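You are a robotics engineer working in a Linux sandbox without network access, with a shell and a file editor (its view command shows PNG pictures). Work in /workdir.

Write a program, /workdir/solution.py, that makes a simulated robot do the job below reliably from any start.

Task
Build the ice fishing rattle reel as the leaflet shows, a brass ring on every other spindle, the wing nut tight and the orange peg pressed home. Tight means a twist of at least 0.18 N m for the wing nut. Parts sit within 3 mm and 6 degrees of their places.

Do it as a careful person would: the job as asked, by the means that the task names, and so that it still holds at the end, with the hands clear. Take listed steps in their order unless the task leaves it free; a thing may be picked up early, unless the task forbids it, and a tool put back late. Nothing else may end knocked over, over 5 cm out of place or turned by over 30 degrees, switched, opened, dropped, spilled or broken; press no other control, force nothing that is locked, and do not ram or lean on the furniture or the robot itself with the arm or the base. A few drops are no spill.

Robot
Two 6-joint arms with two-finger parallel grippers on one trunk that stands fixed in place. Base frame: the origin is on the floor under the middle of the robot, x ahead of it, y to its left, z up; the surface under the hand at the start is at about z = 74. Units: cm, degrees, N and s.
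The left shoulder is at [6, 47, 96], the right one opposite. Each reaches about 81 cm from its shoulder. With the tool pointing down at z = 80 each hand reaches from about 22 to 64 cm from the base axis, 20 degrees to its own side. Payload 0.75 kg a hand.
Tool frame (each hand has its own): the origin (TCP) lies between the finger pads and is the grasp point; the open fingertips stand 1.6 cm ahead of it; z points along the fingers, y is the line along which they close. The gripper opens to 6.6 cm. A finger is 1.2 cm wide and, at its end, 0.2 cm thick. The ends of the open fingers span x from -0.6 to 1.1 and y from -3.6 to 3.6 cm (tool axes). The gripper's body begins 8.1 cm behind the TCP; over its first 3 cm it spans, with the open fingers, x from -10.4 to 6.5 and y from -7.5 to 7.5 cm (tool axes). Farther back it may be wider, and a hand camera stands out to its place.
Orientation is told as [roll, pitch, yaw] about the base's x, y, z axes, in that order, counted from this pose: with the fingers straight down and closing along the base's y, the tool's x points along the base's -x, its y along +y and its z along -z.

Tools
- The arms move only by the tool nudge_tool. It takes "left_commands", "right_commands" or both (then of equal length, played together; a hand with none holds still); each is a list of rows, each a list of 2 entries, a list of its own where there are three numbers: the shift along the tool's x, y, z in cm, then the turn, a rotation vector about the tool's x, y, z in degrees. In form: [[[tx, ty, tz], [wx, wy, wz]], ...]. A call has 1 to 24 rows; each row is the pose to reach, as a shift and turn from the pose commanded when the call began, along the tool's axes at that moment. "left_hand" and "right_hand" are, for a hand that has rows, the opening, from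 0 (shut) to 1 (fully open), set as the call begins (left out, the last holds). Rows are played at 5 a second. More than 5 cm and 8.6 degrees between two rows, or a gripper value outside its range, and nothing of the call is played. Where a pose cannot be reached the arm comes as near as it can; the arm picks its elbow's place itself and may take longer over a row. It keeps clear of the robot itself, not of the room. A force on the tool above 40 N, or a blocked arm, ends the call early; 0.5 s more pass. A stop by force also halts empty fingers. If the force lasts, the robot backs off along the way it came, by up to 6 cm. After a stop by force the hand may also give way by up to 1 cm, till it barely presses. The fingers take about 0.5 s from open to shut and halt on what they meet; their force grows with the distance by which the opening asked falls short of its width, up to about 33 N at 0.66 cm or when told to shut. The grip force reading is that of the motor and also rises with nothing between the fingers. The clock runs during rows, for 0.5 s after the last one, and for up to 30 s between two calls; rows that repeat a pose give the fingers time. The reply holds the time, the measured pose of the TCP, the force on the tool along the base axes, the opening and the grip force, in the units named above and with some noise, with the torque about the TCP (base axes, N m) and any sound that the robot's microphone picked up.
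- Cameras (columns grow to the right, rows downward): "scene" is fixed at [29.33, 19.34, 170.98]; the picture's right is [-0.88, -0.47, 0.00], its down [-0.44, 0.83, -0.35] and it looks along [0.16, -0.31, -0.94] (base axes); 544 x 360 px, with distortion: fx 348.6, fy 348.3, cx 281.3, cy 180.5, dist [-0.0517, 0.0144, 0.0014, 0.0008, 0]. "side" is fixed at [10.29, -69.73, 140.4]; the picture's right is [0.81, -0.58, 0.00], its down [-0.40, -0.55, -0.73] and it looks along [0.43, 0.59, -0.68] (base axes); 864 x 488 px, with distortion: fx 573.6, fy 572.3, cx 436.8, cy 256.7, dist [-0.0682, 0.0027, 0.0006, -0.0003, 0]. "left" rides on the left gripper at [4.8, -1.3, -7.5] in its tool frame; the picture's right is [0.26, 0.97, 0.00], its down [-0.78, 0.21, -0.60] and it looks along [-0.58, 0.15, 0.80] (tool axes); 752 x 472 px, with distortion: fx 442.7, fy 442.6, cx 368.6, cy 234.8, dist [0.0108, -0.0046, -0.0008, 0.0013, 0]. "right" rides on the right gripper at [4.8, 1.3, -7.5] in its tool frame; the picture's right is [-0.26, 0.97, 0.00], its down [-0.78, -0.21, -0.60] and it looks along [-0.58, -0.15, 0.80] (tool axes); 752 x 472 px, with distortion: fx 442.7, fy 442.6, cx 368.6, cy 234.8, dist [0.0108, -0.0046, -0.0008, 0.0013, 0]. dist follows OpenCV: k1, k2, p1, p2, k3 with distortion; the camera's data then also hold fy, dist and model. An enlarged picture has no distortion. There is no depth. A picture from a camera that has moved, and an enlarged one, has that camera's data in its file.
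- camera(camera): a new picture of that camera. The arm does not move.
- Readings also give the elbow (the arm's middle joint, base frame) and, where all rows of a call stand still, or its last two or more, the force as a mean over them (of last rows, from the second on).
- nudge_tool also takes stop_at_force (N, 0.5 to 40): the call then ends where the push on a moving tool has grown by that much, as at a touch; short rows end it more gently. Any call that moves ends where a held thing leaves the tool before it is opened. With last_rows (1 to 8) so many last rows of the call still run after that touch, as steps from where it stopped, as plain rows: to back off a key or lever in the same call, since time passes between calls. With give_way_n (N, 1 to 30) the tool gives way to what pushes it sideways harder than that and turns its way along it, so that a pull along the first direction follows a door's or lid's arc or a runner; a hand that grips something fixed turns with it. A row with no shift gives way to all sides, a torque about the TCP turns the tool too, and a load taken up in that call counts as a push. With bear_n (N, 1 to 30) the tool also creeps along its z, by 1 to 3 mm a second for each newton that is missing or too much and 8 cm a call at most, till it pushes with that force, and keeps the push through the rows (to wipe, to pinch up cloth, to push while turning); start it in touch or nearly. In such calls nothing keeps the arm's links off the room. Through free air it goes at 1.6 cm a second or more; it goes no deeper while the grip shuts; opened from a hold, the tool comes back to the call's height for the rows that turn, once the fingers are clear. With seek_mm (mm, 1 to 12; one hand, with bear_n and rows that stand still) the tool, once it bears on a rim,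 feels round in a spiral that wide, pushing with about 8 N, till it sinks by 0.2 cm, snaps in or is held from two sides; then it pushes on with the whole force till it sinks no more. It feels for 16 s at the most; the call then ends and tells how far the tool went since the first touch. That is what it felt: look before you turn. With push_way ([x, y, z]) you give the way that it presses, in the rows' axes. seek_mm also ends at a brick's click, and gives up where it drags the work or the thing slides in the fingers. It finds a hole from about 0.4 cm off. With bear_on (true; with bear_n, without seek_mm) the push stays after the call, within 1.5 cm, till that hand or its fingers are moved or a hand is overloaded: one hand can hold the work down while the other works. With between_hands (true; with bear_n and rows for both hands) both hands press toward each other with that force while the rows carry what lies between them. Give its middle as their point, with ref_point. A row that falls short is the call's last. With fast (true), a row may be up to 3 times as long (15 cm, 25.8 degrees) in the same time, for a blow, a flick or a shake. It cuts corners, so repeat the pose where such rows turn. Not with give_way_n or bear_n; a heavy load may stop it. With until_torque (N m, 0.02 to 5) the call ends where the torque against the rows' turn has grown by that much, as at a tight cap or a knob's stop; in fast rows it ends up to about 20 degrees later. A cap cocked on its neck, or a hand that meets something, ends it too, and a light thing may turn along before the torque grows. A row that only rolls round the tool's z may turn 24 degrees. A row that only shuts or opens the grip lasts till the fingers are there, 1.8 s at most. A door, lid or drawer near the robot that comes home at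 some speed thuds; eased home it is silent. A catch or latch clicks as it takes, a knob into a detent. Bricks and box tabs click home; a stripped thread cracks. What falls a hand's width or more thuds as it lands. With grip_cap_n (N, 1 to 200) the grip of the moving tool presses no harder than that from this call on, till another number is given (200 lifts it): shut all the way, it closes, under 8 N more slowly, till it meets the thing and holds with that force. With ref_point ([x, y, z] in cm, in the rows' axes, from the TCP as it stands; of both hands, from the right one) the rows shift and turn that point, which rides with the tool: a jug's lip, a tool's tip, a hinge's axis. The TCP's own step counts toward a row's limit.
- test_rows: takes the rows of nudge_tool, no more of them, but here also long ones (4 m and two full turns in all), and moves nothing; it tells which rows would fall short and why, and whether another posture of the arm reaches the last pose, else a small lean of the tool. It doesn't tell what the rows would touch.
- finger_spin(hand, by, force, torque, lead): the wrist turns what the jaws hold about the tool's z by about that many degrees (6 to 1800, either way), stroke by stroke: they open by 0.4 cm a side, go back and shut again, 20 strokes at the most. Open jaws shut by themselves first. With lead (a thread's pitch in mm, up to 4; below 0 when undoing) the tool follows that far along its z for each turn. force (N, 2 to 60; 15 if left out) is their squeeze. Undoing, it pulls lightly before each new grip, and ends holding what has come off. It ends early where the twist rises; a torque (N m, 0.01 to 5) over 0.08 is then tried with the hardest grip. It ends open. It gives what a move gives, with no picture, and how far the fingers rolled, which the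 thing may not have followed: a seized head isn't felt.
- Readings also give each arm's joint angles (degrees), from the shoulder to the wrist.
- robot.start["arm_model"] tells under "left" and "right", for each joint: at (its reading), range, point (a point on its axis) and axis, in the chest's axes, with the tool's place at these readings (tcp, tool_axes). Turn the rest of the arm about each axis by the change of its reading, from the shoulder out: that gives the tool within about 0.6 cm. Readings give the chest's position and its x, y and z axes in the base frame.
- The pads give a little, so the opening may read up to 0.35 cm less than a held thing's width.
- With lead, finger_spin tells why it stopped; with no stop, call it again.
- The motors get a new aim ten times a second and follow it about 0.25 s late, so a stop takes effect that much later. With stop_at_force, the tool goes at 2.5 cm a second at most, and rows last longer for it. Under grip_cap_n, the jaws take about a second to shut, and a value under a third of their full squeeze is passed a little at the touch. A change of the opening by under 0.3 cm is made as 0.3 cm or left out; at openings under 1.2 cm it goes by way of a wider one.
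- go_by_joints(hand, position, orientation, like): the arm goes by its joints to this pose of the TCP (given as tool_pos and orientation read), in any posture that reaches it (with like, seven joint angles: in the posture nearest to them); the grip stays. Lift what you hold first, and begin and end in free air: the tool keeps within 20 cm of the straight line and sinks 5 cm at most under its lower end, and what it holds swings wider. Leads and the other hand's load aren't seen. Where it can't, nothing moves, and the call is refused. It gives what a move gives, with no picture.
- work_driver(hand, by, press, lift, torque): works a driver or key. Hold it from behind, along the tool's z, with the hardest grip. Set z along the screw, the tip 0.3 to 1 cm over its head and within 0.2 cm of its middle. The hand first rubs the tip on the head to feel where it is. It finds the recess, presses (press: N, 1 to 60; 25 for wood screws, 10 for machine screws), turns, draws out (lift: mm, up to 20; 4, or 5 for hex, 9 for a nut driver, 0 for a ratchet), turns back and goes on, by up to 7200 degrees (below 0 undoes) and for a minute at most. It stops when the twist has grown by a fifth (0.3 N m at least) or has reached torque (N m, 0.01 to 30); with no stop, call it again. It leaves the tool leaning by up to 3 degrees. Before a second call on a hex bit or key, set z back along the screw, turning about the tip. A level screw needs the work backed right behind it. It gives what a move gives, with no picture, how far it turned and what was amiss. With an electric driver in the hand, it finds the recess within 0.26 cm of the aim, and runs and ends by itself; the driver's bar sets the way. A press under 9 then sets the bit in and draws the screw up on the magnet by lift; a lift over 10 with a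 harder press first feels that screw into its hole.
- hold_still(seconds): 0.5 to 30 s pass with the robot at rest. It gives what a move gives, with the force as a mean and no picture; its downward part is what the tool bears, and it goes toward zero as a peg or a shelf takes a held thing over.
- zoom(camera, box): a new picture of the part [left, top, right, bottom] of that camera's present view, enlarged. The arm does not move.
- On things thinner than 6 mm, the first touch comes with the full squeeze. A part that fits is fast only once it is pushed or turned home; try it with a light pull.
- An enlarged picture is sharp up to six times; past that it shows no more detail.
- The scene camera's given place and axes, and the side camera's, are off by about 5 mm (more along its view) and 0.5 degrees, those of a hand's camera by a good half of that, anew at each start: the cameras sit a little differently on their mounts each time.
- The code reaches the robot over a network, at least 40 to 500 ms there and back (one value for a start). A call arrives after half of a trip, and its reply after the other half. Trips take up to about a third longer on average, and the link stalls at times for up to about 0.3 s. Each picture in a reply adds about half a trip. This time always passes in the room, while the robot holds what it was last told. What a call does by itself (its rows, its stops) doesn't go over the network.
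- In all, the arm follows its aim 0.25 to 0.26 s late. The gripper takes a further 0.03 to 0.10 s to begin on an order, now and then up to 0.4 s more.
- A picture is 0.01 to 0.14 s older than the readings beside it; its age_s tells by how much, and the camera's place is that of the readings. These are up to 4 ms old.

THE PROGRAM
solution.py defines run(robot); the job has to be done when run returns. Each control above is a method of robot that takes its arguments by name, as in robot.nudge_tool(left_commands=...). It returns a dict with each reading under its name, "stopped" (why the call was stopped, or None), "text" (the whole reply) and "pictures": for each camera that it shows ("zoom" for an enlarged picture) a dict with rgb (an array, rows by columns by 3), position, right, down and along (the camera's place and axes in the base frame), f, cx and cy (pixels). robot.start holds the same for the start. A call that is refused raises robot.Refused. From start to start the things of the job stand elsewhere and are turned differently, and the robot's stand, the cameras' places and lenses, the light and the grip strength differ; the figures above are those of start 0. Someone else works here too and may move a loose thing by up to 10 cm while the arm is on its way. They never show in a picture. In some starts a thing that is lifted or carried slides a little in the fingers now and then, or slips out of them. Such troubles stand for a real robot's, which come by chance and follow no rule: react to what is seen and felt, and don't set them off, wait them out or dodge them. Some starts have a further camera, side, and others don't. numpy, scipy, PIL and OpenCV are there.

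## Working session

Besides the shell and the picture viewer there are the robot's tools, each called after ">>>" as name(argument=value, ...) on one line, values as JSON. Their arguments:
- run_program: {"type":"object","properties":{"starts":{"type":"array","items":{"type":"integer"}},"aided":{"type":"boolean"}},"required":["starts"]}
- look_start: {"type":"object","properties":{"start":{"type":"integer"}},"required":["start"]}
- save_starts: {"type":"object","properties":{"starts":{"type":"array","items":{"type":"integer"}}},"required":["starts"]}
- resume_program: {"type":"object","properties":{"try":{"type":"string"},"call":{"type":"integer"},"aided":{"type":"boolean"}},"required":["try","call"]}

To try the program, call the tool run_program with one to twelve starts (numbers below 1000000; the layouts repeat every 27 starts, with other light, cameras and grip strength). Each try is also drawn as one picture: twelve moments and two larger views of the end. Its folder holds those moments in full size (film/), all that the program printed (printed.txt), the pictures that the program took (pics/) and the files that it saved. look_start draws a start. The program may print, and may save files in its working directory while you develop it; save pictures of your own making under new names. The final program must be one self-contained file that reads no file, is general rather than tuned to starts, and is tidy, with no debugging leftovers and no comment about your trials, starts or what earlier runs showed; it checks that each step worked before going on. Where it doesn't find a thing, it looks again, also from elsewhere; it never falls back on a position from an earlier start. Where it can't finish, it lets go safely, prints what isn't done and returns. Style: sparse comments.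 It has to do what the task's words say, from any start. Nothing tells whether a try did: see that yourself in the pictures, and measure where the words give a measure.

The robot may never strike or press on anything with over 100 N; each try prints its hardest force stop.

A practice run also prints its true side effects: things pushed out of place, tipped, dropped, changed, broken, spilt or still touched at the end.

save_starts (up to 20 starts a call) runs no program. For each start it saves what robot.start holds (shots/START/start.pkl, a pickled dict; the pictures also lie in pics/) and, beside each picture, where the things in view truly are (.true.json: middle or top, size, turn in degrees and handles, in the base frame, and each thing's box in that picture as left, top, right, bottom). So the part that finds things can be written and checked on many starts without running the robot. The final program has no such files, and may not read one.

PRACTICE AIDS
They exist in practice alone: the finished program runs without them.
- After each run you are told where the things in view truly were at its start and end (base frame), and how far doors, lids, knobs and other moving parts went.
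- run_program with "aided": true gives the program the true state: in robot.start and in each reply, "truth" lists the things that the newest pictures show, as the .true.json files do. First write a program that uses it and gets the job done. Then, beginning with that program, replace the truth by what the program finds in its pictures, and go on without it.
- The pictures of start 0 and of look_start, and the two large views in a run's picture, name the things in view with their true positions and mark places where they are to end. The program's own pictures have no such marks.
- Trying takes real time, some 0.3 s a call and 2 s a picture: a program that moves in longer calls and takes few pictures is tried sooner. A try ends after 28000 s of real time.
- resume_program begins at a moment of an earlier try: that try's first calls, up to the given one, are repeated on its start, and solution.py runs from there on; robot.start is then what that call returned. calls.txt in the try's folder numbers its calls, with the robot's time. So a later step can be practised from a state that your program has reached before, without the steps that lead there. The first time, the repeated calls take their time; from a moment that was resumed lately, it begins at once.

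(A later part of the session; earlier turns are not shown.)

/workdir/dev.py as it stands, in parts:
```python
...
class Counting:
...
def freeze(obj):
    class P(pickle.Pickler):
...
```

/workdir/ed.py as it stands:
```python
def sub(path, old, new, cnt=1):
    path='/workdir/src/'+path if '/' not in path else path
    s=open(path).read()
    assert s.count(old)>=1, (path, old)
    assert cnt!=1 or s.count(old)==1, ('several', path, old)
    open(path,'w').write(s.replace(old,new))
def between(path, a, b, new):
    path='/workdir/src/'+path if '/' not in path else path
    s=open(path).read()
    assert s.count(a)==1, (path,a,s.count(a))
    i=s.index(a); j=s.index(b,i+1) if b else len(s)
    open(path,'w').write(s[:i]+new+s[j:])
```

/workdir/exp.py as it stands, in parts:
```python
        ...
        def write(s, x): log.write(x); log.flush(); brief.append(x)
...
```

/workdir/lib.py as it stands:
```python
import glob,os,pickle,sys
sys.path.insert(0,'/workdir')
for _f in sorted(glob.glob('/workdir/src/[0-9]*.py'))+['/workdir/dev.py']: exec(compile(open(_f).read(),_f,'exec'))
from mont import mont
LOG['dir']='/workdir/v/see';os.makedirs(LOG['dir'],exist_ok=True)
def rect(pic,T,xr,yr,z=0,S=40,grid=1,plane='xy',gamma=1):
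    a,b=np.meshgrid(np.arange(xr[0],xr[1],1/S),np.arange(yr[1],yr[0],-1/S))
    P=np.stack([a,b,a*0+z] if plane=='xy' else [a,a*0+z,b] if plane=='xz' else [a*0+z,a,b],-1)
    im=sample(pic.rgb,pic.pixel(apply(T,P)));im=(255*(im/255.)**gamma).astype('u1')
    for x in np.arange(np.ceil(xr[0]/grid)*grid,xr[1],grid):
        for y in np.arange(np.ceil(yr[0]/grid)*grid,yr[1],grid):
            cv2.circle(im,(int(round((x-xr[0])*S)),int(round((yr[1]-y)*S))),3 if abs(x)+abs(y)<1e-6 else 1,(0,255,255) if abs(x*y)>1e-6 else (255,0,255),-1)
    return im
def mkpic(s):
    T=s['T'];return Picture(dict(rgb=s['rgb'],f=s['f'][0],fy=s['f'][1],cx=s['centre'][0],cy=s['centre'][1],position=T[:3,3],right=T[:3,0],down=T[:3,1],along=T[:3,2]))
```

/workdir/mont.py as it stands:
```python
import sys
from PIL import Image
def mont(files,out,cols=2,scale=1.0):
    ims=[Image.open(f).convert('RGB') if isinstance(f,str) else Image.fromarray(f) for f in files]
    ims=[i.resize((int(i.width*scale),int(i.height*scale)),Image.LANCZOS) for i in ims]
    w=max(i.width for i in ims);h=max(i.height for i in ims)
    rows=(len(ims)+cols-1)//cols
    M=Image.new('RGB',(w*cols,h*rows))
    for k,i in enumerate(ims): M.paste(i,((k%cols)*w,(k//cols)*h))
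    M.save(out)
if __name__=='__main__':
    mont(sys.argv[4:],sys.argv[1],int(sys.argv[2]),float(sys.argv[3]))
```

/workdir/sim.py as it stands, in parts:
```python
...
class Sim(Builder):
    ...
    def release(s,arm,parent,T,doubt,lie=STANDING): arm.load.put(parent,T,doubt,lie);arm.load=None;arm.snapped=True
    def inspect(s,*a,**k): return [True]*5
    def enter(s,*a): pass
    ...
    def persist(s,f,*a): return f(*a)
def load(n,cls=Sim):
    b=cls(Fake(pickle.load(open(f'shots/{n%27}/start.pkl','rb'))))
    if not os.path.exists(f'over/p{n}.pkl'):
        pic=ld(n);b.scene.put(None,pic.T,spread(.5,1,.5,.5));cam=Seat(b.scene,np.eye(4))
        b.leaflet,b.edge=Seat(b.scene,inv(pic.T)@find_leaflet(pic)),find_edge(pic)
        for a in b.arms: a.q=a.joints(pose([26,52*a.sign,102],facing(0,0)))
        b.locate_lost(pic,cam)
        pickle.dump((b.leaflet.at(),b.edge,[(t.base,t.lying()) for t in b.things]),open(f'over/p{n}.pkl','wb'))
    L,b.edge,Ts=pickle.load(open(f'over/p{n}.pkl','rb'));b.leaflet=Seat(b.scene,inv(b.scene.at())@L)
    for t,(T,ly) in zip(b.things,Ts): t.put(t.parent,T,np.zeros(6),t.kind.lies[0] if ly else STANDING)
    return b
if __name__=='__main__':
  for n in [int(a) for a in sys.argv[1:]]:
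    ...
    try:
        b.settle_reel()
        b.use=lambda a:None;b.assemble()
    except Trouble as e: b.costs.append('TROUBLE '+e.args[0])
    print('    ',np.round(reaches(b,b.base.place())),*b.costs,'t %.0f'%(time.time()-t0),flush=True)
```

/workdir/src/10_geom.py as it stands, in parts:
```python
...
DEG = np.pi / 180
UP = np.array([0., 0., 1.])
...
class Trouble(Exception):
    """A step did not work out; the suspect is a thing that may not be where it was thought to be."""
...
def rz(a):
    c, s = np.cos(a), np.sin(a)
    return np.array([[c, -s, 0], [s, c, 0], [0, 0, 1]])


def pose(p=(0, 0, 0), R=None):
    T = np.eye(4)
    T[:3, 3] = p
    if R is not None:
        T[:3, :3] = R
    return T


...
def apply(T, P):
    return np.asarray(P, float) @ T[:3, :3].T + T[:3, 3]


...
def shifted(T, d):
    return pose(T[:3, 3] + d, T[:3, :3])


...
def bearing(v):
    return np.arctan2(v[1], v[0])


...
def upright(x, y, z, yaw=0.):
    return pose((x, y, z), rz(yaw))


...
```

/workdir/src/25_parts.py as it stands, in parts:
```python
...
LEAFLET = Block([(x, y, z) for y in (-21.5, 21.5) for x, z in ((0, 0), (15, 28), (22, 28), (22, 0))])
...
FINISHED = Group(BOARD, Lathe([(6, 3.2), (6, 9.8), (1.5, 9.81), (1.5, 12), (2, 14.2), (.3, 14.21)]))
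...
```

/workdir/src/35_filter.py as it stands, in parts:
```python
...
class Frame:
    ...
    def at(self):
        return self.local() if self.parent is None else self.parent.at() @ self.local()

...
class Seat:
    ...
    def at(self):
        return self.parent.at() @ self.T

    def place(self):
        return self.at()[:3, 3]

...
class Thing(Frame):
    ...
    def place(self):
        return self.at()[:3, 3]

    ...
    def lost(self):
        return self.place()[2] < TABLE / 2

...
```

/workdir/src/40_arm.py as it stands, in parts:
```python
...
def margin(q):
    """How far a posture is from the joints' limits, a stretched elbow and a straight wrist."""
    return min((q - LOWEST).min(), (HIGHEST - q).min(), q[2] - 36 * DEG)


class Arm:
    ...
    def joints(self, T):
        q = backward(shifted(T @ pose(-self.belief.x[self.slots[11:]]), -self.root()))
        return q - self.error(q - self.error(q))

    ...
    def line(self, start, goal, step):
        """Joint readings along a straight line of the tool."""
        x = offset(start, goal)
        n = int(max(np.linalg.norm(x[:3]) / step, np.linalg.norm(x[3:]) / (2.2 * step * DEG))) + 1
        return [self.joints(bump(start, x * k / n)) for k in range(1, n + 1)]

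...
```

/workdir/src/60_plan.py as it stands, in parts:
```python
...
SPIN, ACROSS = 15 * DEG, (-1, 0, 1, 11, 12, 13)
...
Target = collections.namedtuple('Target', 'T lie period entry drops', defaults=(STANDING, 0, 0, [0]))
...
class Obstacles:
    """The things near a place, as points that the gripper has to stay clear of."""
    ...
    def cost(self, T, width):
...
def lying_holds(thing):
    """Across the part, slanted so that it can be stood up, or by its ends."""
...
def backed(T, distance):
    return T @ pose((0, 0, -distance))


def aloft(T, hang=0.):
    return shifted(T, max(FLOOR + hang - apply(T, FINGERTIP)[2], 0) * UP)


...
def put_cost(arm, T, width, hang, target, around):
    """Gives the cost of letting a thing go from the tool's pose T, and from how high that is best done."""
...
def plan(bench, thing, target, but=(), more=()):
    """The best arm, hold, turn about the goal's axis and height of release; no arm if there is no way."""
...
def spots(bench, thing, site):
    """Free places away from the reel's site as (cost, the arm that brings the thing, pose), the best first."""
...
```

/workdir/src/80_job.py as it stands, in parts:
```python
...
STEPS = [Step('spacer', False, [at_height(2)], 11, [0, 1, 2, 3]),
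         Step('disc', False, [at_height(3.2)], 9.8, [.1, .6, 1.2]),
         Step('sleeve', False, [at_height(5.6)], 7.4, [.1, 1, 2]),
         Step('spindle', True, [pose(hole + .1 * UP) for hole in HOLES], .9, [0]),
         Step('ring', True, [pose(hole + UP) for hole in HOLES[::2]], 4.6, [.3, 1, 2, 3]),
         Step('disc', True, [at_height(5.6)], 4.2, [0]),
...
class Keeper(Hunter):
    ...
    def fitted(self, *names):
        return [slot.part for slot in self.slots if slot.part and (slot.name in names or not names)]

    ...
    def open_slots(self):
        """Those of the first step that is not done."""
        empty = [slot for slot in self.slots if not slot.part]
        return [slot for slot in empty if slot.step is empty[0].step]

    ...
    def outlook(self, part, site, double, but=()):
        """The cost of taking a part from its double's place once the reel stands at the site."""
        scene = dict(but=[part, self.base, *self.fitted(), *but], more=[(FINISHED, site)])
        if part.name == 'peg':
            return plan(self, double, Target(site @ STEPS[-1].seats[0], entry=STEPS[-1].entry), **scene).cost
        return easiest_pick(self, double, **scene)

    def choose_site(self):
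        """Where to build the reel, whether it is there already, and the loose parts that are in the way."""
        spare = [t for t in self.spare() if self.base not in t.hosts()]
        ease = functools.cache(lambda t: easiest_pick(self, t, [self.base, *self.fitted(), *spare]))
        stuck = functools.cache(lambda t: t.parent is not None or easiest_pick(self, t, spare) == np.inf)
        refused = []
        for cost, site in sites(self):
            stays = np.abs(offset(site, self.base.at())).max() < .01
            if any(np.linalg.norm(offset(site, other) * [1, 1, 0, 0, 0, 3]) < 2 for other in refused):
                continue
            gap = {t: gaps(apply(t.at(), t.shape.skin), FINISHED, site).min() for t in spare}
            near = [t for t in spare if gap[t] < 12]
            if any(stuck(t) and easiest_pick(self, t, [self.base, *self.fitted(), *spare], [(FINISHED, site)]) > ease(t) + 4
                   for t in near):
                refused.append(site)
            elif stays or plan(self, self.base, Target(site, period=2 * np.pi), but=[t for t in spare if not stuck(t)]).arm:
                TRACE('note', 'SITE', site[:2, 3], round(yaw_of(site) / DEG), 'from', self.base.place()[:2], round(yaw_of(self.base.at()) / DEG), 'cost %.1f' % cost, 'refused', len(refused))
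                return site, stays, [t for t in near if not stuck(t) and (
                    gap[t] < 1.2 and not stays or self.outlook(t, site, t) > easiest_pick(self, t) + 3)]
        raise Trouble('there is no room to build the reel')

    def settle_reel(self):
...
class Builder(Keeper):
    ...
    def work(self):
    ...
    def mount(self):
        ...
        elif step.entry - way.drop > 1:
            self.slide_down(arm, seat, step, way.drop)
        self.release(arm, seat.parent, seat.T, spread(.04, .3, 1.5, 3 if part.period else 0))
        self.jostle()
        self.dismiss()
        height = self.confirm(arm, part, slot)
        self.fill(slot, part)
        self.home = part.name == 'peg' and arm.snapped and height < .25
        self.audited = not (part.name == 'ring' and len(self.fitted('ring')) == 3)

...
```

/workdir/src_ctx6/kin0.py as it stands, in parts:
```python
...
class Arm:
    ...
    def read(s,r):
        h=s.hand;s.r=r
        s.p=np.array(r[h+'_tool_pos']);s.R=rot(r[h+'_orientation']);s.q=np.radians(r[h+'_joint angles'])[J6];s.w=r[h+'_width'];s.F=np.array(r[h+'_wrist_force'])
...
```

```bash
cd /workdir && cat > /tmp/e.py <<'EOF'
from ed import *
sub('80_job.py',"self.audited = not (part.name == 'ring' and len(self.fitted('ring')) == 3)","self.audited = all(slot.name != 'disc' for slot in self.open_slots())")
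sub('80_job.py',"        raise Trouble('there is no room to build the reel')\n","        return self.base.at(), True, []\n")
between('/workdir/sim.py',"    def inspect(s","def load(",'''    def inspect(s,*a,**k): return [True]*12
    def enter(s,*a): pass
    start_nut=press=slide_down=post=dismiss=use=enter
    def confirm(s,*a): return 0
    def screw_down(s): s.tight=True
    def audit(s): s.audited=True
    def survey(s): raise KeyError('survey')
''')
between('/workdir/sim.py',"    try:\n        b.settle_reel()","    print('    '",'''    b.surveyed=b.calibrated=True
    try: b.work()
    except KeyError as e: b.costs.append('TROUBLE')
''')
EOF
PYTHONPATH=/workdir python /tmp/e.py && (timeout 560 python sim.py 27 28 29 30 31 32 33 34 35 36 37 38 282 > /tmp/s1.txt 2>&1 & timeout 560 python sim.py 283 284 285 286 287 288 289 290 291 292 293 294 295 > /tmp/s2.txt 2>&1; wait; cat /tmp/s1.txt /tmp/s2.txt | cut -c1-230)
```

```text
0 SITE [32.  6.] -37 from [47.46 -3.86] -82 cost 3.8 refused 0
SHIFT sleeve (34,9) l tilt 10 w 2.6 drop 0 cost 0.3 to [48. 38.] standing
     [49. 59.] sleL0* reeR0* spaL2 disL1 sleL0 spiR1 spiR1 spiR1 spiR0 spiR0 spiR0 rinR1 rinR2 rinR2 disL1 wasR3 colR3 winR0 pegR1 t 11
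1 SITE [34.64  8.  ] -118 from [36.91 13.33] -88 cost 5.0 refused 0
SHIFT peg (49,1) l tilt 120 w 1.6 drop 0 cost 3.7 to [46.64 -2.  ] lying
SHIFT ring (24,13) l tilt -20 w 2.3 drop 0 cost 1.0 to [42.64 28.  ] standing
     [48. 62.] pegL4* rinL1* reeL0* spaL1 disL1 sleL1 spiR2 spiL2 spiR1 spiR0 spiR0 spiR0 rinL1 rinR3 rinR1 disL0 wasL5 colR6 winR1 pegR3 t 61
2 SITE [41.82 -8.  ] 103 from [55.17 -5.06] 133 cost 2.7 refused 0
SHIFT peg (32,-3) l tilt 106 w 1.6 drop 0 cost 1.6 to [47.82 40.  ] lying
     [66. 53.] pegL2* reeR1* spaL1 disL1 sleR1 spiR0 spiR0 spiR0 spiR0 spiR0 spiR0 rinL1 rinR2 rinR1 disL1 wasR3 colR3 winL1 pegL1 t 29
3 SITE [33.82  5.  ] -87 from [35.4  13.67] -87 cost 1.7 refused 0
     [50. 59.] reeL0* spaL1 disL1 sleL0 spiR1 spiR1 spiR0 spiR0 spiR0 spiR0 rinL1 rinR2 rinR1 disL0 wasL4 colR6 winR0 pegR1 t 15
4 SITE [ 39. -10.] -123 from [56.36 20.61] -123 cost 9.4 refused 0
SHIFT ring (38,-10) r tilt 10 w 2.3 drop 0 cost 0.3 to [ 46. -30.] standing
SHIFT wing nut (44,-7) r tilt 0 w 3.9 drop 0 cost 0.8 to [ 48. -40.] standing
there is no way to put the peg on; looking again
     [66. 50.] rinR0* winR1* reeL1* spaL1 disL1 sleL1 spiR0 spiR0 spiR0 spiR0 spiR0 spiR0 rinL1 rinR1 rinR1 disL1 wasL3 colR6 winR0 TROUBLE t 54
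5 SITE [31.45  7.  ] -43 from [45.56 13.31] -43 cost 3.4 refused 0
SHIFT wing nut (33,2) r tilt 10 w 3.9 drop 0 cost 0.3 to [ 45.45 -28.  ] standing
     [47. 60.] winR0* reeL0* spaL2 disL1 sleL0 spiR1 spiR1 spiR0 spiR1 spiR0 spiR1 rinR2 rinR1 rinR3 disL0 wasR3 colR3 winR1 pegR2 t 13
6 SITE [38.07  8.34] -94 from [38.07  8.34] -94 cost 1.2 refused 0
SHIFT peg (50,-37) r tilt 74 w 1.6 drop 0 cost 0.3 to [ 48.45 -38.  ] lying
     [50. 64.] spaR1 disL1 sleL0 spiR2 spiR2 spiR1 spiR1 spiR0 spiR0 rinL1 rinR2 rinR0 disL0 wasR4 colR4 winR2 pegR0* pegR1 t 16
7 SITE [36.  5.] -66 from [44.85 17.  ] -66 cost 1.9 refused 0
SHIFT spacer (22,8) r tilt 28 w 2.2 drop 0 cost 2.1 to [ 47. -34.] standing
SHIFT peg (30,-26) r tilt -90 w 1.6 drop 0 cost 0.7 to [ 47. -34.] lying
     [52. 60.] spaR2* reeL0* spaR2 disL1 sleL0 spiR2 spiR1 spiR1 spiR0 spiR0 spiR0 rinL2 rinL1 rinR1 disL0 wasR5 colR6 winR0 pegR1* pegR1 t 29
8 SITE [37.  5.] -45 from [39.89 12.23] -90 cost 2.1 refused 0
SHIFT peg (43,-14) r tilt 74 w 1.6 drop 0 cost 1.1 to [ 48. -40.] lying
     [52. 61.] pegR1* reeL0* spaL2 disL0 sleL0 spiR1 spiR1 spiR1 spiR0 spiR0 spiR0 rinR3 rinR3 rinR1 disL0 wasR3 colR3 winL3b pegR3 t 30
9 SITE [27.18 -1.  ] 3 from [48.87 14.32] -72 cost 4.6 refused 0
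SHIFT peg (34,14) l tilt 74 w 1.6 drop 0 cost 0.6 to [34.18 18.  ] lying
SHIFT ring (31,1) l tilt 10 w 2.3 drop 0 cost 0.0 to [46.18 36.  ] standing
     [52. 51.] pegL1* rinL0* reeL1* spaL2 disL1 sleL0 spiR0 spiR0 spiR1 spiR0 spiR1 spiR0 rinR1 rinL2 rinR2 disL0 wasR3 colR3 winR0 pegL1 t 26
10 SITE [27.09  0.  ] 2 from [44.35 11.34] 107 cost 3.7 refused 0
SHIFT peg (47,-21) r tilt 90 w 1.6 drop 0 cost 1.4 to [ 45.09 -26.  ] lying
     [52. 52.] reeL0* spaL2 disL1 sleL0 spiR0 spiR0 spiR0 spiR1 spiR0 spiR1 rinR2 rinR2 rinL3 disL0 wasR3 colR3 winL3b pegR1* pegR1 t 27
11 SITE [40.09 10.  ] -105 from [42.91 29.54] -90 cost 6.5 refused 2
SHIFT ring (38,-3) r tilt 10 w 2.3 drop 0 cost 0.3 to [ 44.09 -24.  ] standing
no disc is to be seen; looking again
     [50. 66.] rinR0* reeL0* spaL2 disL0 sleL0 spiL0 spiL1 spiL1 spiR1 spiL1 spiL1 rinL1 rinR3 rinR1 TROUBLE t 14
12 SITE [36. -6.] 120 from [35.91 -6.13] 90 cost 1.6 refused 0
SHIFT wing nut (50,-3) r tilt 20 w 3.9 drop 0 cost 0.8 to [ 38. -28.] standing
SHIFT peg (38,-36) r tilt -46 w 1.6 drop 0 cost 1.1 to [ 42. -40.] standing
     [61. 51.] winR1* reeR0* spaR2 disL1 sleL0 spiR0 spiR0 spiR0 spiR0 spiR0 spiR0 rinR1 rinR1 rinR1 disL0 wasR6 colR6 winR0 pegR1* pegR0 t 34
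13 SITE [ 41.04 -10.18] -168 from [ 41.04 -10.18] -168 cost 2.4 refused 0
SHIFT peg (23,-23) r tilt 62 w 1.6 drop 0 cost 0.6 to [ 40.55 -42.  ] lying
     [67. 51.] pegR1* spaR1 disL1 sleL1 spiR0 spiR0 spiR0 spiR0 spiR0 spiR0 rinL1 rinR2 rinR1 disL1 wasR3 colR3 winR0 pegR2 t 40
14 SITE [41.36 -7.  ] 156 from [51.23 -5.56] 96 cost 4.9 refused 0
SHIFT peg (38,-13) r tilt 120 w 1.6 drop 0 cost 3.6 to [33.36 14.  ] lying
     [65. 53.] pegR4* reeR0* spaR1 disL1 sleL1 spiR0 spiR0 spiR0 spiR0 spiR0 spiR0 rinR2 rinR1 rinR1 disL1 wasR5 colR4 winL1 pegL2 t 40
15 SITE [41.45 -8.  ] -144 from [52.67 -0.17] -144 cost 6.7 refused 0
     [65. 53.] reeL1* spaL1 disL1 sleL0 spiR0 spiR0 spiR0 spiR0 spiR0 spiR0 rinR1 rinR1 rinR1 disL1 wasR3 colR3 winR2b pegR2 t 15
16 SITE [39.82 -7.  ] 122 from [ 47.65 -11.8 ] 92 cost 3.6 refused 0
SHIFT wing nut (35,-3) l tilt 10 w 3.9 drop 0 cost 0.3 to [46.82 36.  ] standing
SHIFT ring (63,4) l tilt 46 w 2.3 drop 0 cost 6.0 to [40.82 20.  ] standing
SHIFT peg (40,-36) r tilt 54 w 1.6 drop 0 cost 1.1 to [ 48.82 -42.  ] standing
     [64. 52.] winL0* reeR0* spaL2 disL1 sleL1 spiR0 spiR0 spiR0 spiR0 spiR0 spiR0 rinR1 rinR1 rinL6* rinL2 disL0 wasR3 colR3 winL2b pegR1* pegR0 t 58
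17 SITE [28.18  0.  ] -9 from [45.33  0.18] -9 cost 3.4 refused 0
SHIFT ring (31,0) l tilt 10 w 2.3 drop 0 cost 0.3 to [44.18 18.  ] standing
     [52. 52.] rinL0* reeL0* spaL2 disL1 sleL0 spiR0 spiR0 spiR0 spiR0 spiR1 spiR0 rinR1 rinR1 rinL1 disL0 wasR3 colR3 winR2b pegR1 t 17
18 SITE [27.09  7.  ] -23 from [47.67  1.32] 97 cost 4.1 refused 0
SHIFT peg (36,-15) r tilt 74 w 1.6 drop 0 cost 0.8 to [ 42.09 -24.  ] lying
     [45. 58.] pegR1* reeL1* spaL2 disL1 sleL0 spiR1 spiR1 spiR3 spiR0 spiR1 spiR0 rinL1 rinL1 rinR2 disL0 wasR3 colR3 winL3b pegR1 t 22
19 SITE [40.64 -7.  ] 153 from [52.43 -0.11] -177 cost 2.3 refused 0
SHIFT peg (36,-28) r tilt -62 w 1.6 drop 0 cost 1.3 to [31.64 12.  ] lying
     [64. 53.] reeL1* spaL1 disL1 sleL1 spiR0 spiR0 spiR0 spiR0 spiR0 spiR0 rinR1 rinL1 rinR1 disL1 wasR4 colR5 winL1 pegR1* pegL2 t 36
20 SITE [38.27  5.  ] -135 from [44.02 15.48] -90 cost 5.9 refused 0
SHIFT spacer (31,6) r tilt 10 w 2.2 drop 0 cost 0.3 to [ 47.27 -40.  ] standing
SHIFT ring (26,3) r tilt -10 w 2.3 drop 0 cost 0.6 to [ 39.27 -30.  ] standing
the reel arm cannot be moved; looking again
     [49. 73.] spaR0* rinR1* TROUBLE t 43
21 SITE [38.73 -5.  ] 125 from [48.25  3.62] -175 cost 3.1 refused 0
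SHIFT ring (45,-13) r tilt 10 w 2.3 drop 0 cost 0.6 to [ 48.73 -40.  ] standing
SHIFT wing nut (24,-10) r tilt -20 w 3.9 drop 0 cost 0.9 to [ 54.73 -34.  ] standing
SHIFT peg (34,-32) r tilt 54 w 1.6 drop 0 cost 0.9 to [ 46.73 -40.  ] standing
     [61. 53.] rinR1* winR1* reeL1* spaL1 disL1 sleL0 spiR0 spiR0 spiR0 spiR0 spiR0 spiR0 rinR1 rinR1 rinR1 disL0 wasR6 colR6 winR0 pegR1* pegR0 t 34
22 SITE [39.18 -6.  ] 121 from [ 58.77 -13.17] 121 cost 2.4 refused 0
SHIFT peg (30,-15) r tilt -120 w 1.6 drop 0 cost 2.9 to [39.18 10.  ] lying
     [63. 53.] pegR3* reeR0* spaL2 disL1 sleL0 spiR0 spiR0 spiR0 spiR0 spiR0 spiR0 rinR1 rinR1 rinR1 disL0 wasR3 colR3 winL2b pegL1 t 32
23 SITE [41.91  5.  ] 164 from [52.7  -2.47] 179 cost 5.7 refused 0
SHIFT spacer (39,7) r tilt 20 w 2.2 drop 0 cost 0.9 to [ 48.91 -40.  ] standing
SHIFT peg (33,-23) r tilt -90 w 1.6 drop 0 cost 1.0 to [ 44.91 -32.  ] lying
     [55. 63.] spaR1* reeR0* spaR1 disL1 sleL0 spiR2 spiR2 spiR1 spiR0 spiR0 spiR0 rinR1 rinR1 rinR4 disL0 wasR3 colL3 winL2b pegR1* pegR5 t 46
24 SITE [27.64  6.  ] 90 from [53.65  6.9 ] 180 cost 4.9 refused 0
SHIFT ring (25,4) l tilt -20 w 2.3 drop 0 cost 1.1 to [38.64 26.  ] standing
     [46. 57.] rinL1* reeL1* spaL2 disL1 sleL0 spiR1 spiR1 spiR2 spiR0 spiR1 spiR0 rinL1 rinR2 rinR1 disL0 wasR3 colR3 winR0 pegL1 t 18
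25 SITE [37.18 -5.  ] 119 from [39.98 -5.98] 89 cost 2.0 refused 0
SHIFT sleeve (25,-5) l tilt 20 w 2.6 drop 0 cost 0.7 to [46.18 18.  ] standing
there is no way to put the peg on; looking again
     [61. 52.] sleL1* reeL0* spaL2 disL1 sleL0 spiR0 spiR0 spiR0 spiR0 spiR0 spiR0 rinR1 rinR1 rinR1 disL0 wasR3 colR3 winL2b TROUBLE t 48
```

```bash
cd /workdir && cat > d1.py <<'EOF'
from sim import *
def show(b,name,site=None):
    S=6;im=np.full((int(62*S),int(130*S),3),255,'u1')
    px=lambda P:np.c_[(65-P[:,1])*S,(76-P[:,0])*S].astype(int)
    for t in b.things:
        if t.lost(): continue
        for u,v in px(apply(t.at(),t.shape.skin)): cv2.circle(im,(int(u),int(v)),1,{'peg':(0,0,255),'spindle':(0,160,0)}.get(t.name,(90,90,90)),-1)
        if t.parent is None: cv2.putText(im,t.name[:3],tuple(int(x) for x in px(t.place()[None])[0]+8),0,.45,(255,0,0),1)
    for u,v in px(apply(b.leaflet.at(),LEAFLET.points)): cv2.circle(im,(int(u),int(v)),1,(255,0,255),-1)
    for a in b.arms: cv2.circle(im,tuple(int(x) for x in px(a.shoulder[None])[0]),int(56*S),(200,200,0),1)
    cv2.line(im,(0,int((76-b.edge)*S)),(2000,int((76-b.edge)*S)),(0,0,0),1);cv2.line(im,(0,int((76-18.3)*S)),(2000,int((76-18.3)*S)),(0,120,255),1)
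    cv2.imwrite(name,im)
if __name__=='__main__':
  fs=[]
  for n in [int(a) for a in sys.argv[1:]]:
    b=load(n);b.costs=[];show(b,f'v/l{n}a.png');b.surveyed=b.calibrated=True
    try: b.work()
    except KeyError: pass
    show(b,f'v/l{n}b.png');fs+=[f'v/l{n}a.png',f'v/l{n}b.png'];open(f'v/b{n}.bin','wb').write(freeze(b))
  cv2.imwrite('v/a.png',np.vstack([np.hstack([cv2.imread(f) for f in fs[i:i+2]]) for i in range(0,len(fs),2)]))
EOF
sed -i 's/^if __name__==.__main__.:$/if __name__=="__main__":/' sim.py
cat >> lib.py <<'EOF'
EOF
python - <<'EOF'
s=open('/workdir/d1.py').read().replace(";open(f'v/b{n}.bin','wb').write(freeze(b))","")
open('/workdir/d1.py','w').write(s)
EOF
python d1.py 31 290 295 2>&1 | cut -c1-200
```

```text
SITE [ 39. -10.] -123 from [56.36 20.61] -123 cost 9.4 refused 0
SHIFT ring (38,-10) r tilt 10 w 2.3 drop 0 cost 0.3 to [ 46. -30.] standing
SHIFT wing nut (44,-7) r tilt 0 w 3.9 drop 0 cost 0.8 to [ 48. -40.] standing
there is no way to put the peg on; looking again
SITE [38.27  5.  ] -135 from [44.02 15.48] -90 cost 5.9 refused 0
SHIFT spacer (31,6) r tilt 10 w 2.2 drop 0 cost 0.3 to [ 47.27 -40.  ] standing
SHIFT ring (26,3) r tilt -10 w 2.3 drop 0 cost 0.6 to [ 39.27 -30.  ] standing
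the reel arm cannot be moved; looking again
SITE [37.18 -5.  ] 119 from [39.98 -5.98] 89 cost 2.0 refused 0
SHIFT sleeve (25,-5) l tilt 20 w 2.6 drop 0 cost 0.7 to [46.18 18.  ] standing
there is no way to put the peg on; looking again
```

View /workdir/v/a.png

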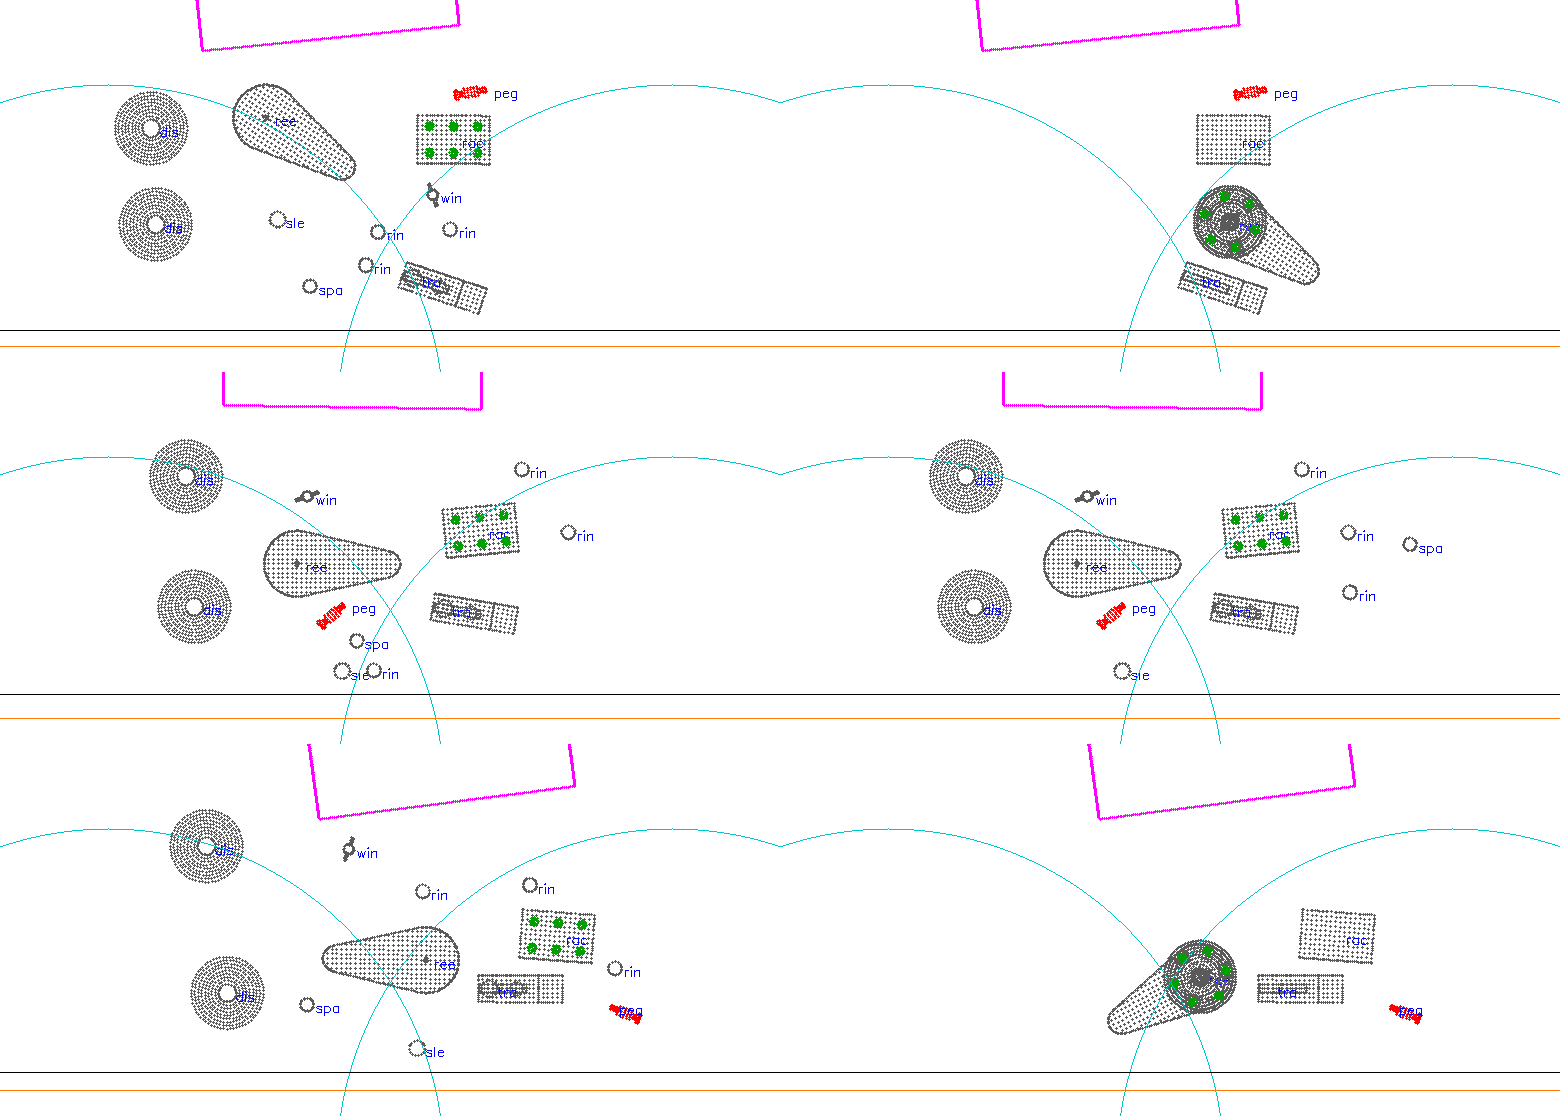

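```bash
cd /workdir && cat > d2.py <<'EOF'
from d1 import *
for n in [int(a) for a in sys.argv[1:]]:
    b=load(n);b.costs=[];b.surveyed=b.calibrated=True
    try: b.work()
    except KeyError: pass
    peg=b.parts['peg'][0];around=Obstacles(b,peg.place(),[peg])
    print(n,peg.place(),bearing(peg.at()[:,2])/DEG)
    for h in list(lying_holds(peg)):
        T=peg.at()@h.T;view=backed(T,5);row=[]
        for arm in b.arms:
            row.append(' '.join('%4.0f'%(margin(arm.joints(X))/DEG) for X in (T,view,aloft(view),aloft(T,2.4))))
        print('%4.0f'%(np.arccos(-h.T[2,2])/DEG),'|'.join(row),[round(around.cost(X,3),1) for X in (T,backed(T,2.5),view,shifted(T,2.5*UP),shifted(T,6*UP))], b.arms[1].joints(T)/DEG)
EOF
python d2.py 31 290 295 2>&1 | cut -c1-170 | sed 's/np.float64//g'
```

```text
SITE [ 39. -10.] -123 from [56.36 20.61] -123 cost 9.4 refused 0
SHIFT ring (38,-10) r tilt 10 w 2.3 drop 0 cost 0.3 to [ 46. -30.] standing
SHIFT wing nut (44,-7) r tilt 0 w 3.9 drop 0 cost 0.8 to [ 48. -40.] standing
there is no way to put the peg on; looking again
31 [ 61.07 -16.    74.8 ] 100.25897813600409
  38  -25  -25  -25  -25| -25  -25  -25  -25 [inf, (0.0), (0.0), (0.4), (0.0)] [ 43.98  85.1   11.23 -44.79 111.53 117.29]
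  46  -25  -25  -25  -25| -25  -25  -25  -25 [(4.0), (0.0), (0.0), (0.0), (0.0)] [ 42.63  83.46  11.23 -38.14 108.17 117
  54  -25  -25  -25  -25| -25  -25  -25  -25 [(0.8), (0.0), (0.0), (0.0), (0.0)] [ 41.03  82.02  11.23 -31.48 104.73 117
  62  -25  -25  -25  -25| -25  -25  -25  -25 [(0.2), (0.0), (0.0), (0.0), (0.0)] [ 39.2   80.82  11.23 -24.77 101.27 116
  74  -25  -25  -25  -25| -25  -25  -25  -25 [(0.0), (0.0), (0.0), (0.0), (0.0)] [ 36.08  79.55  11.23 -14.45  96.14 115
  90  -25  -25  -25  -25| -25  -25  -25  -25 [(0.0), (0.0), (0.0), (0.0), (0.0)] [ 31.39  79.02  11.23  -0.    89.75 111
 106  -25  -25  -25  -25| -25  -25  -25  -25 [(0.0), (0.0), (0.0), (0.0), (0.0)] [ 26.41  79.74  11.23  15.42  84.67 105
 120  -25  -25  -25  -25| -25  -22  -25  -25 [(0.0), (0.0), (0.0), (0.0), (0.0)] [22.14 81.64 11.23 29.64 81.6  98.9 ]
 132  -25  -25  -25  -25| -25   -9  -21  -25 [(0.4), (0.0), (0.0), (0.0), (0.0)] [18.83 84.13 11.23 42.17 80.29 92.78]
  38  -25  -25  -25  -25| -25  -25  -25  -25 [inf, inf, (0.0), (0.5), (0.0)] [ 44.2   85.42  11.23 -44.62 111.45 -62.3 ]
  46  -25  -25  -25  -25| -25  -25  -25  -25 [inf, (0.0), (0.0), (0.0), (0.0)] [ 42.89  83.75  11.23 -37.99 108.11 -61.97]
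  54  -25  -25  -25  -25| -25  -25  -25  -25 [(1.7), (0.0), (0.0), (0.0), (0.0)] [ 41.34  82.27  11.23 -31.36 104.68 -62
  62  -25  -25  -25  -25| -25  -25  -25  -25 [(0.5), (0.0), (0.0), (0.0), (0.0)] [ 39.55  81.03  11.23 -24.67 101.23 -62
  74  -25  -25  -25  -25| -25  -25  -25  -25 [(0.0), (0.0), (0.0), (0.0), (0.0)] [ 36.48  79.68  11.23 -14.4   96.12 -64
  90  -25  -25  -25  -25| -25  -25  -25  -25 [(0.0), (0.0), (0.0), (0.0), (0.0)] [ 31.84  79.02  11.23   0.    89.75 -68
 106  -25  -25  -25  -25| -25  -25  -25  -25 [(0.0), (0.0), (0.0), (0.0), (0.0)] [ 26.87  79.6   11.23  15.38  84.68 -74
 120  -25  -25  -25  -25| -25  -25  -25  -25 [(0.0), (0.0), (0.0), (0.0), (0.0)] [ 22.57  81.38  11.23  29.59  81.61 -80
 132  -25  -25  -25  -25| -25   -9  -25  -25 [(0.0), (0.0), (0.0), (0.0), (0.0)] [ 19.21  83.79  11.23  42.11  80.29 -86
SITE [38.27  5.  ] -135 from [44.02 15.48] -90 cost 5.9 refused 0
SHIFT spacer (31,6) r tilt 10 w 2.2 drop 0 cost 0.3 to [ 47.27 -40.  ] standing
SHIFT ring (26,3) r tilt -10 w 2.3 drop 0 cost 0.6 to [ 39.27 -30.  ] standing
the reel arm cannot be moved; looking again
290 [37.2   7.72 74.8 ] 132.182740230938
  38  -22  -21   -7   -7| -25  -25  -25  -25 [inf, inf, inf, (0.3), (0.0)] [ 75.1   85.14  11.23 -45.09 110.93 116.72]
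  46  -19  -17   -9   -5| -25  -25  -25  -25 [(0.0), (0.0), (0.0), (0.0), (0.0)] [ 73.73  83.49  11.23 -38.4  107.64 116
  54   -6   -9    1    7| -25  -25  -25  -25 [(0.0), (0.0), (0.0), (0.0), (0.0)] [ 72.1   82.04  11.23 -31.71 104.27 116
  62   -7   -3   14   20| -25  -25  -25  -25 [(0.0), (0.0), (0.0), (0.0), (0.0)] [ 70.25  80.83  11.23 -24.95 100.89 116
  74   12   17   33   38| -25  -25  -25  -25 [(0.0), (0.0), (0.0), (0.0), (0.0)] [ 67.08  79.55  11.23 -14.56  95.91 114
  90   26   32   40   41| -25  -25  -25  -25 [(0.0), (0.0), (0.0), (0.0), (0.0)] [ 62.34  79.02  11.23  -0.    89.75 110
 106   16   18   18   21| -25  -25  -25  -25 [(0.0), (0.0), (0.0), (0.0), (0.0)] [ 57.32  79.74  11.23  15.49  84.94 104
 120    2  -25  -25   -7| -25  -20  -25  -25 [(0.6), (0.0), (0.0), (0.0), (0.0)] [53.02 81.64 11.23 29.72 82.11 97.98]
 132  -25  -25  -25  -25| -25  -10  -25  -25 [inf, (0.0), (0.0), (0.3), (0.0)] [49.7  84.13 11.23 42.2  80.99 91.99]
  38  -22  -21   -9   -6| -25  -25  -25  -25 [inf, inf, inf, inf, (0.0)] [ 75.32  85.46  11.23 -44.92 110.86 -62.87]
  46  -20  -18  -10   -6| -25  -25  -25  -25 [(1.9), (0.7), (1.6), (0.0), (0.0)] [ 74.    83.78  11.23 -38.26 107.58 -62
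  54   -9   -8    0    1| -25  -25  -25  -25 [(0.0), (0.0), (0.5), (0.0), (0.0)] [ 72.42  82.29  11.23 -31.59 104.22 -62
  62   -8   -4   -2   -4| -25  -25  -25  -25 [(0.0), (0.0), (0.0), (0.0), (0.0)] [ 70.6   81.04  11.23 -24.86 100.85 -63
  74   -5   -5   -6   -7| -25  -25  -25  -25 [(0.0), (0.0), (0.0), (0.0), (0.0)] [ 67.49  79.68  11.23 -14.51  95.89 -65
  90   -8   -8   -8   -8| -25  -25  -25  -25 [(0.0), (0.0), (0.0), (0.0), (0.0)] [ 62.8   79.02  11.23   0.    89.75 -69
 106   -9   -9   -9   -8| -25  -25  -25  -25 [(0.0), (0.0), (0.0), (0.0), (0.0)] [ 57.78  79.6   11.23  15.46  84.95 -75
 120   -9  -14  -25   -8| -25  -25  -25  -25 [(0.1), (0.0), (0.0), (0.0), (0.0)] [ 53.45  81.38  11.23  29.67  82.12 -81
 132  -25  -25  -25  -25| -25  -10  -25  -25 [(3.7), (0.0), (0.0), (0.0), (0.0)] [ 50.08  83.79  11.23  42.15  80.99 -87
SITE [37.18 -5.  ] 119 from [39.98 -5.98] 89 cost 2.0 refused 0
SHIFT sleeve (25,-5) l tilt 20 w 2.6 drop 0 cost 0.7 to [46.18 18.  ] standing
there is no way to put the peg on; looking again
295 [ 32.17 -36.82  74.8 ] -112.8802641152265
  38  -25  -25  -25  -25|  -9   -5   -0    1 [(2.8), (1.6), inf, (0.3), (0.0)] [-21.74  32.72 149.31  92.72  52.07 177.43]
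  46  -25  -25  -25  -25|  -8   -2    1    3 [(0.0), (0.2), (1.2), (0.0), (0.0)] [ -16.07   26.58  150.46   93.74   43.7
  54  -25  -25  -25  -25|  -1   -2    3    6 [(0.0), (0.0), (0.3), (0.0), (0.0)] [  -9.74   21.39  150.54   91.87   34.9
  62  -25  -25  -25  -25|   0   -1    5    9 [(0.0), (0.0), (0.0), (0.0), (0.0)] [  -3.13   17.56  149.56   84.54   26.3
  74  -25  -25  -25  -25|   4    3   10   14 [(0.0), (0.0), (0.0), (0.0), (0.0)] [   6.54   14.8   146.3    52.63   17.5
  90  -25  -25  -25  -25|  10   11   18   21 [(0.0), (0.0), (0.0), (0.0), (0.0)] [ 17.56  16.42 139.4    0.    24.18 -49
 106  -25  -25  -25  -25|  19   22   28   28 [(0.0), (0.0), (0.0), (0.0), (0.0)] [ 25.85  21.99 130.62 -16.19  40.7  -27
 120  -25  -25  -25  -25|  28   32   36   34 [(0.7), (0.0), (0.0), (0.0), (0.0)] [ 31.07  29.24 122.07 -20.9   55.55 -20
 132  -25  -25  -25  -25|  31   34   29   28 [inf, (3.0), (0.0), (1.7), (0.0)] [ 34.3   36.51 114.46 -23.05  67.86 -16.49]
  38  -25  -25  -25  -25|   1   -0   -0    1 [inf, inf, inf, (1.6), (0.1)] [-22.68  33.9  149.    92.46  52.07  -3.68]
  46  -25  -25  -25  -25|  -0   -2    1    3 [(1.6), (0.5), (1.9), (0.0), (0.0)] [-17.16  27.64 150.32  93.62  43.83   2
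  54  -25  -25  -25  -25|  -1   -2    2    5 [(0.0), (0.0), (0.6), (0.0), (0.0)] [-10.93  22.26 150.6   92.02  35.13  12
  62  -25  -25  -25  -25|   0   -1    5    8 [(0.0), (0.0), (0.0), (0.0), (0.0)] [ -4.34  18.16 149.81  85.12  26.53  26
  74  -25  -25  -25  -25|   3    3    9   13 [(0.0), (0.0), (0.0), (0.0), (0.0)] [  5.41  14.96 146.8   53.92  17.48  66
  90  -25  -25  -25  -25|  10   11   17   20 [(0.0), (0.0), (0.0), (0.0), (0.0)] [ 16.65  16.08 140.13  -0.    23.79 129
 106  -25  -25  -25  -25|  16   19   23   26 [(0.0), (0.0), (0.0), (0.0), (0.0)] [ 25.2   21.31 131.48 -16.5   40.43 151
 120  -25  -25  -25  -25|   8   11   16   19 [(0.0), (0.0), (0.0), (0.0), (0.0)] [ 30.61  28.4  122.98 -21.19  55.4  159
 132  -25  -25  -25  -25|   5    7   12   15 [inf, (0.5), (0.0), (0.0), (0.0)] [ 33.96  35.59 115.39 -23.28  67.79 163.34]
```

```bash
cd /workdir && cat > d3.py <<'EOF'
from d1 import *
for n,site in ((290,upright(38.27,5,74,-135*DEG)),(295,upright(37.18,-5,74,119*DEG)),(31,upright(39,-10,74,-123*DEG))):
    b=load(n);peg=b.parts['peg'][0]
    target=Target(site@STEPS[-1].seats[0],entry=1.4)
    there=Obstacles(b,target.T[:3,3],[t for t in b.things if t not in (b.rack,b.tray)],[(FINISHED,site)])
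    print(n,target.T[:3,3])
    for h in list(lying_holds(peg)):
        row=[]
        for arm in b.arms:
            c=[put_cost(arm,target.T@pose(R=rz(t))@h.T,1.6,2.4,target,there)[0] for t in np.arange(24)*SPIN]
            row.append('%5.1f n%2d'%(min(c),np.isfinite(c).sum()))
        if 'n 0|  inf n 0' not in '|'.join(row): print('%4.0f %2.0f'%(np.arccos(-h.T[2,2])/DEG,np.sign(h.T[2,0])),'|'.join(row))
    double=copy.copy(peg)
    for cost,bring,spot in spots(b,peg,site):
        row=[]
        for turn in range(0,360,45):
            double.parent,double.base,double.lie=None,spot@pose(R=rz(turn*DEG)),peg.kind.lies[0]
            o=b.outlook(peg,site,double);w=plan(b,peg,Target(double.base,double.lie,2*np.pi)).cost
            row.append('%4.1f/%4.1f'%(o,w))
        print('%4.1f'%cost,bring.side[0],spot[:2,3],*row)
EOF
python d3.py 2>&1 | cut -c1-170
```

```text
290 [27.8  -5.47 74.6 ]
  38  1   inf n 0|  0.5 n 5
  46  1   inf n 0|  1.4 n 2
  54  1   inf n 0|  3.1 n 2
  38 -1   inf n 0|  0.7 n 5
  46 -1   inf n 0|  1.0 n 5
  54 -1   inf n 0|  2.1 n 5
  62 -1   inf n 0|  4.5 n 1
 1.5 r [ 47.27 -40.  ]  inf/ inf  2.9/ inf  2.5/ inf  2.4/ inf  4.8/ inf  2.4/ inf  3.0/ inf  2.9/ inf
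 1.5 l [47.27 42.  ]  inf/ 0.8  inf/ 0.7  inf/ 1.0  inf/ 1.2  inf/ inf  inf/ 1.2  inf/ 1.0  inf/ 0.7
 1.7 r [ 39.27 -30.  ]  inf/ inf  3.0/ inf  2.5/ inf  2.4/ inf  7.1/ inf  4.5/ inf  5.2/ inf  3.2/ inf
 1.8 l [29.27 20.  ]  inf/ 0.8  inf/ 0.8  inf/ 1.0  inf/ 1.2  inf/ inf  inf/ 1.2  inf/ 1.0  inf/ 0.8
 2.2 r [ 55.27 -40.  ]  inf/ inf  2.7/ inf  2.4/ inf  inf/ inf  inf/ inf  inf/ inf  2.8/ inf  2.8/ inf
 2.6 l [49.27 26.  ]  inf/ 0.5  inf/ 0.7  inf/ 0.9  inf/ 1.2  inf/ inf  inf/ 1.2  inf/ 0.9  inf/ 0.7
 7.1 l [ 27.27 -14.  ]  inf/ inf  3.0/ inf  2.6/ inf  4.9/ inf  inf/ inf  inf/ inf  inf/ inf  inf/ inf
 9.4 r [ 27.27 -14.  ]  inf/ inf  inf/ inf  inf/ inf  inf/ inf  3.1/ inf  2.8/ inf  3.4/ inf  inf/ inf
 9.7 r [27.27 16.  ]  inf/ 1.3  inf/ 0.9  inf/ 1.0  inf/ 2.5  inf/ inf  inf/ 2.6  inf/ 1.3  inf/ 1.7
10.9 l [27.27 16.  ]  inf/ 1.8  inf/ inf  inf/ 2.7  inf/ 1.7  inf/ 1.2  inf/ 1.3  inf/ 0.9  inf/ 1.0
15.9 r [49.27 -4.  ]  inf/ inf  inf/ inf  inf/ inf  inf/ inf  inf/ inf  inf/ inf  inf/ inf  inf/ inf
16.1 l [33.27 20.  ]  inf/ 1.1  inf/ 1.7  inf/ 1.7  inf/ 1.1  inf/ 0.9  inf/ 0.8  inf/ 2.2  inf/ 0.9
295 [30.    7.94 74.6 ]
  38  1   0.3 n 7|  inf n 0
  46  1   0.4 n 7|  inf n 0
  54  1   1.9 n 7|  inf n 0
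  38 -1   0.7 n 7|  inf n 0
  46 -1   0.8 n 7|  inf n 0
  54 -1   0.9 n 7|  inf n 0
  62 -1   1.1 n 6|  inf n 0
 0.8 r [ 50.18 -42.  ]  inf/ 1.1  inf/ 1.1  inf/ 1.3  inf/ 1.6  inf/ 1.6  inf/ 1.6  inf/ 1.3  inf/ 1.1
 1.7 r [ 56.18 -38.  ]  inf/ 1.1  inf/ 1.1  inf/ 1.3  inf/ 1.6  inf/ 1.6  inf/ 1.6  inf/ 1.3  inf/ 1.1
 2.4 l [46.18 38.  ]  inf/ inf  1.9/ inf  1.6/ inf  1.5/ inf  1.4/ inf  1.2/ inf  1.4/ inf  1.7/ inf
 2.5 l [46.18 18.  ]  inf/ inf  1.7/ inf  1.3/ inf  inf/ inf  inf/ inf  inf/ inf  1.3/ inf  1.6/ inf
 3.4 l [52.18 42.  ]  inf/ inf  1.7/ inf  1.6/ inf  1.5/ inf  inf/ inf  1.5/ inf  1.4/ inf  1.7/ inf
 3.6 r [ 56.18 -30.  ]  inf/ 1.1  inf/ 1.1  inf/ 1.3  inf/ 1.6  inf/ 1.6  inf/ 1.6  inf/ 1.3  inf/ 1.1
 8.1 l [ 26.18 -12.  ]  inf/ 2.0  inf/ inf  inf/ 3.0  inf/ 3.2  inf/ 3.5  inf/ 5.3  inf/ 1.5  inf/ 2.8
 9.3 r [26.18 14.  ]  inf/ inf  inf/ inf  inf/ inf  inf/ inf  inf/ inf  1.5/ inf  1.6/ inf  4.2/ inf
11.2 r [ 26.18 -12.  ]  inf/ 4.7  inf/ 1.5  inf/ 2.9  inf/ 2.6  inf/ inf  inf/ 3.0  inf/ 3.2  inf/ 4.0
11.7 l [26.18 14.  ]  inf/ inf  inf/ inf  1.5/ inf  1.6/ inf  3.1/ inf  inf/ 5.7  inf/ inf  inf/ inf
13.6 r [ 26.18 -20.  ]  inf/ 5.2  inf/ 1.5  inf/ 1.3  inf/ 2.3  inf/ inf  inf/ 3.0  inf/ 2.9  inf/ 3.7
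14.6 l [50.18  6.  ]  inf/ inf  inf/ inf  inf/ inf  inf/ inf  inf/ inf  1.3/ inf  inf/ inf  4.1/ inf
31 [ 30.94 -22.41  74.6 ]
  38  1   inf n 0|  0.2 n 7
  46  1   inf n 0|  0.3 n 7
  54  1   inf n 0|  1.9 n 7
  38 -1   inf n 0|  0.8 n11
  46 -1   inf n 0|  0.9 n 7
  54 -1   inf n 0|  0.9 n 6
  62 -1   inf n 0|  1.1 n 5
 0.6 r [ 46. -30.]  inf/ inf  1.8/ inf  1.3/ inf  1.4/ inf  1.7/ inf  3.0/ inf  3.2/ inf  1.8/ inf
 0.8 r [ 48. -38.]  inf/ inf  1.8/ inf  1.3/ inf  1.3/ inf  1.5/ inf  1.3/ inf  1.3/ inf  1.8/ inf
 1.2 r [ 54. -42.]  inf/ inf  1.6/ inf  1.3/ inf  3.6/ inf  inf/ inf  3.6/ inf  1.3/ inf  1.6/ inf
 2.1 l [44. 26.]  inf/ inf  inf/ inf  inf/ inf  inf/ inf  inf/ inf  inf/ inf  inf/ inf  inf/ inf
 2.6 l [38. 10.]  inf/ inf  inf/ inf  2.4/ inf  inf/ inf  inf/ inf  inf/ inf  inf/ inf  inf/ inf
 2.9 l [34. 26.]  inf/ inf  inf/ inf  inf/ inf  inf/ inf  inf/ inf  inf/ inf  inf/ inf  inf/ inf
 4.4 r [26.  6.]  inf/ inf  inf/ inf  inf/ inf  inf/ inf  inf/ inf  inf/ inf  inf/ inf  inf/ inf
 6.9 l [26.  4.]  inf/ inf  inf/ inf  4.4/ inf  inf/ inf  inf/ inf  inf/ inf  inf/ inf  inf/ inf
 7.3 r [36. 10.]  inf/ inf  inf/ inf  1.6/ inf  inf/ inf  inf/ inf  inf/ inf  inf/ inf  inf/ inf
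 9.6 l [38. 10.]  3.2/ inf  inf/ inf  inf/ inf  inf/ inf  inf/ inf  inf/ inf  inf/ inf  2.4/ inf
11.7 r [42.  6.]  inf/ inf  inf/ inf  inf/ inf  inf/ inf  inf/ inf  inf/ inf  inf/ inf  inf/ inf
12.3 l [44.  2.]  inf/ inf  inf/ inf  inf/ inf  inf/ inf  inf/ inf  inf/ inf  inf/ inf  inf/ inf
```

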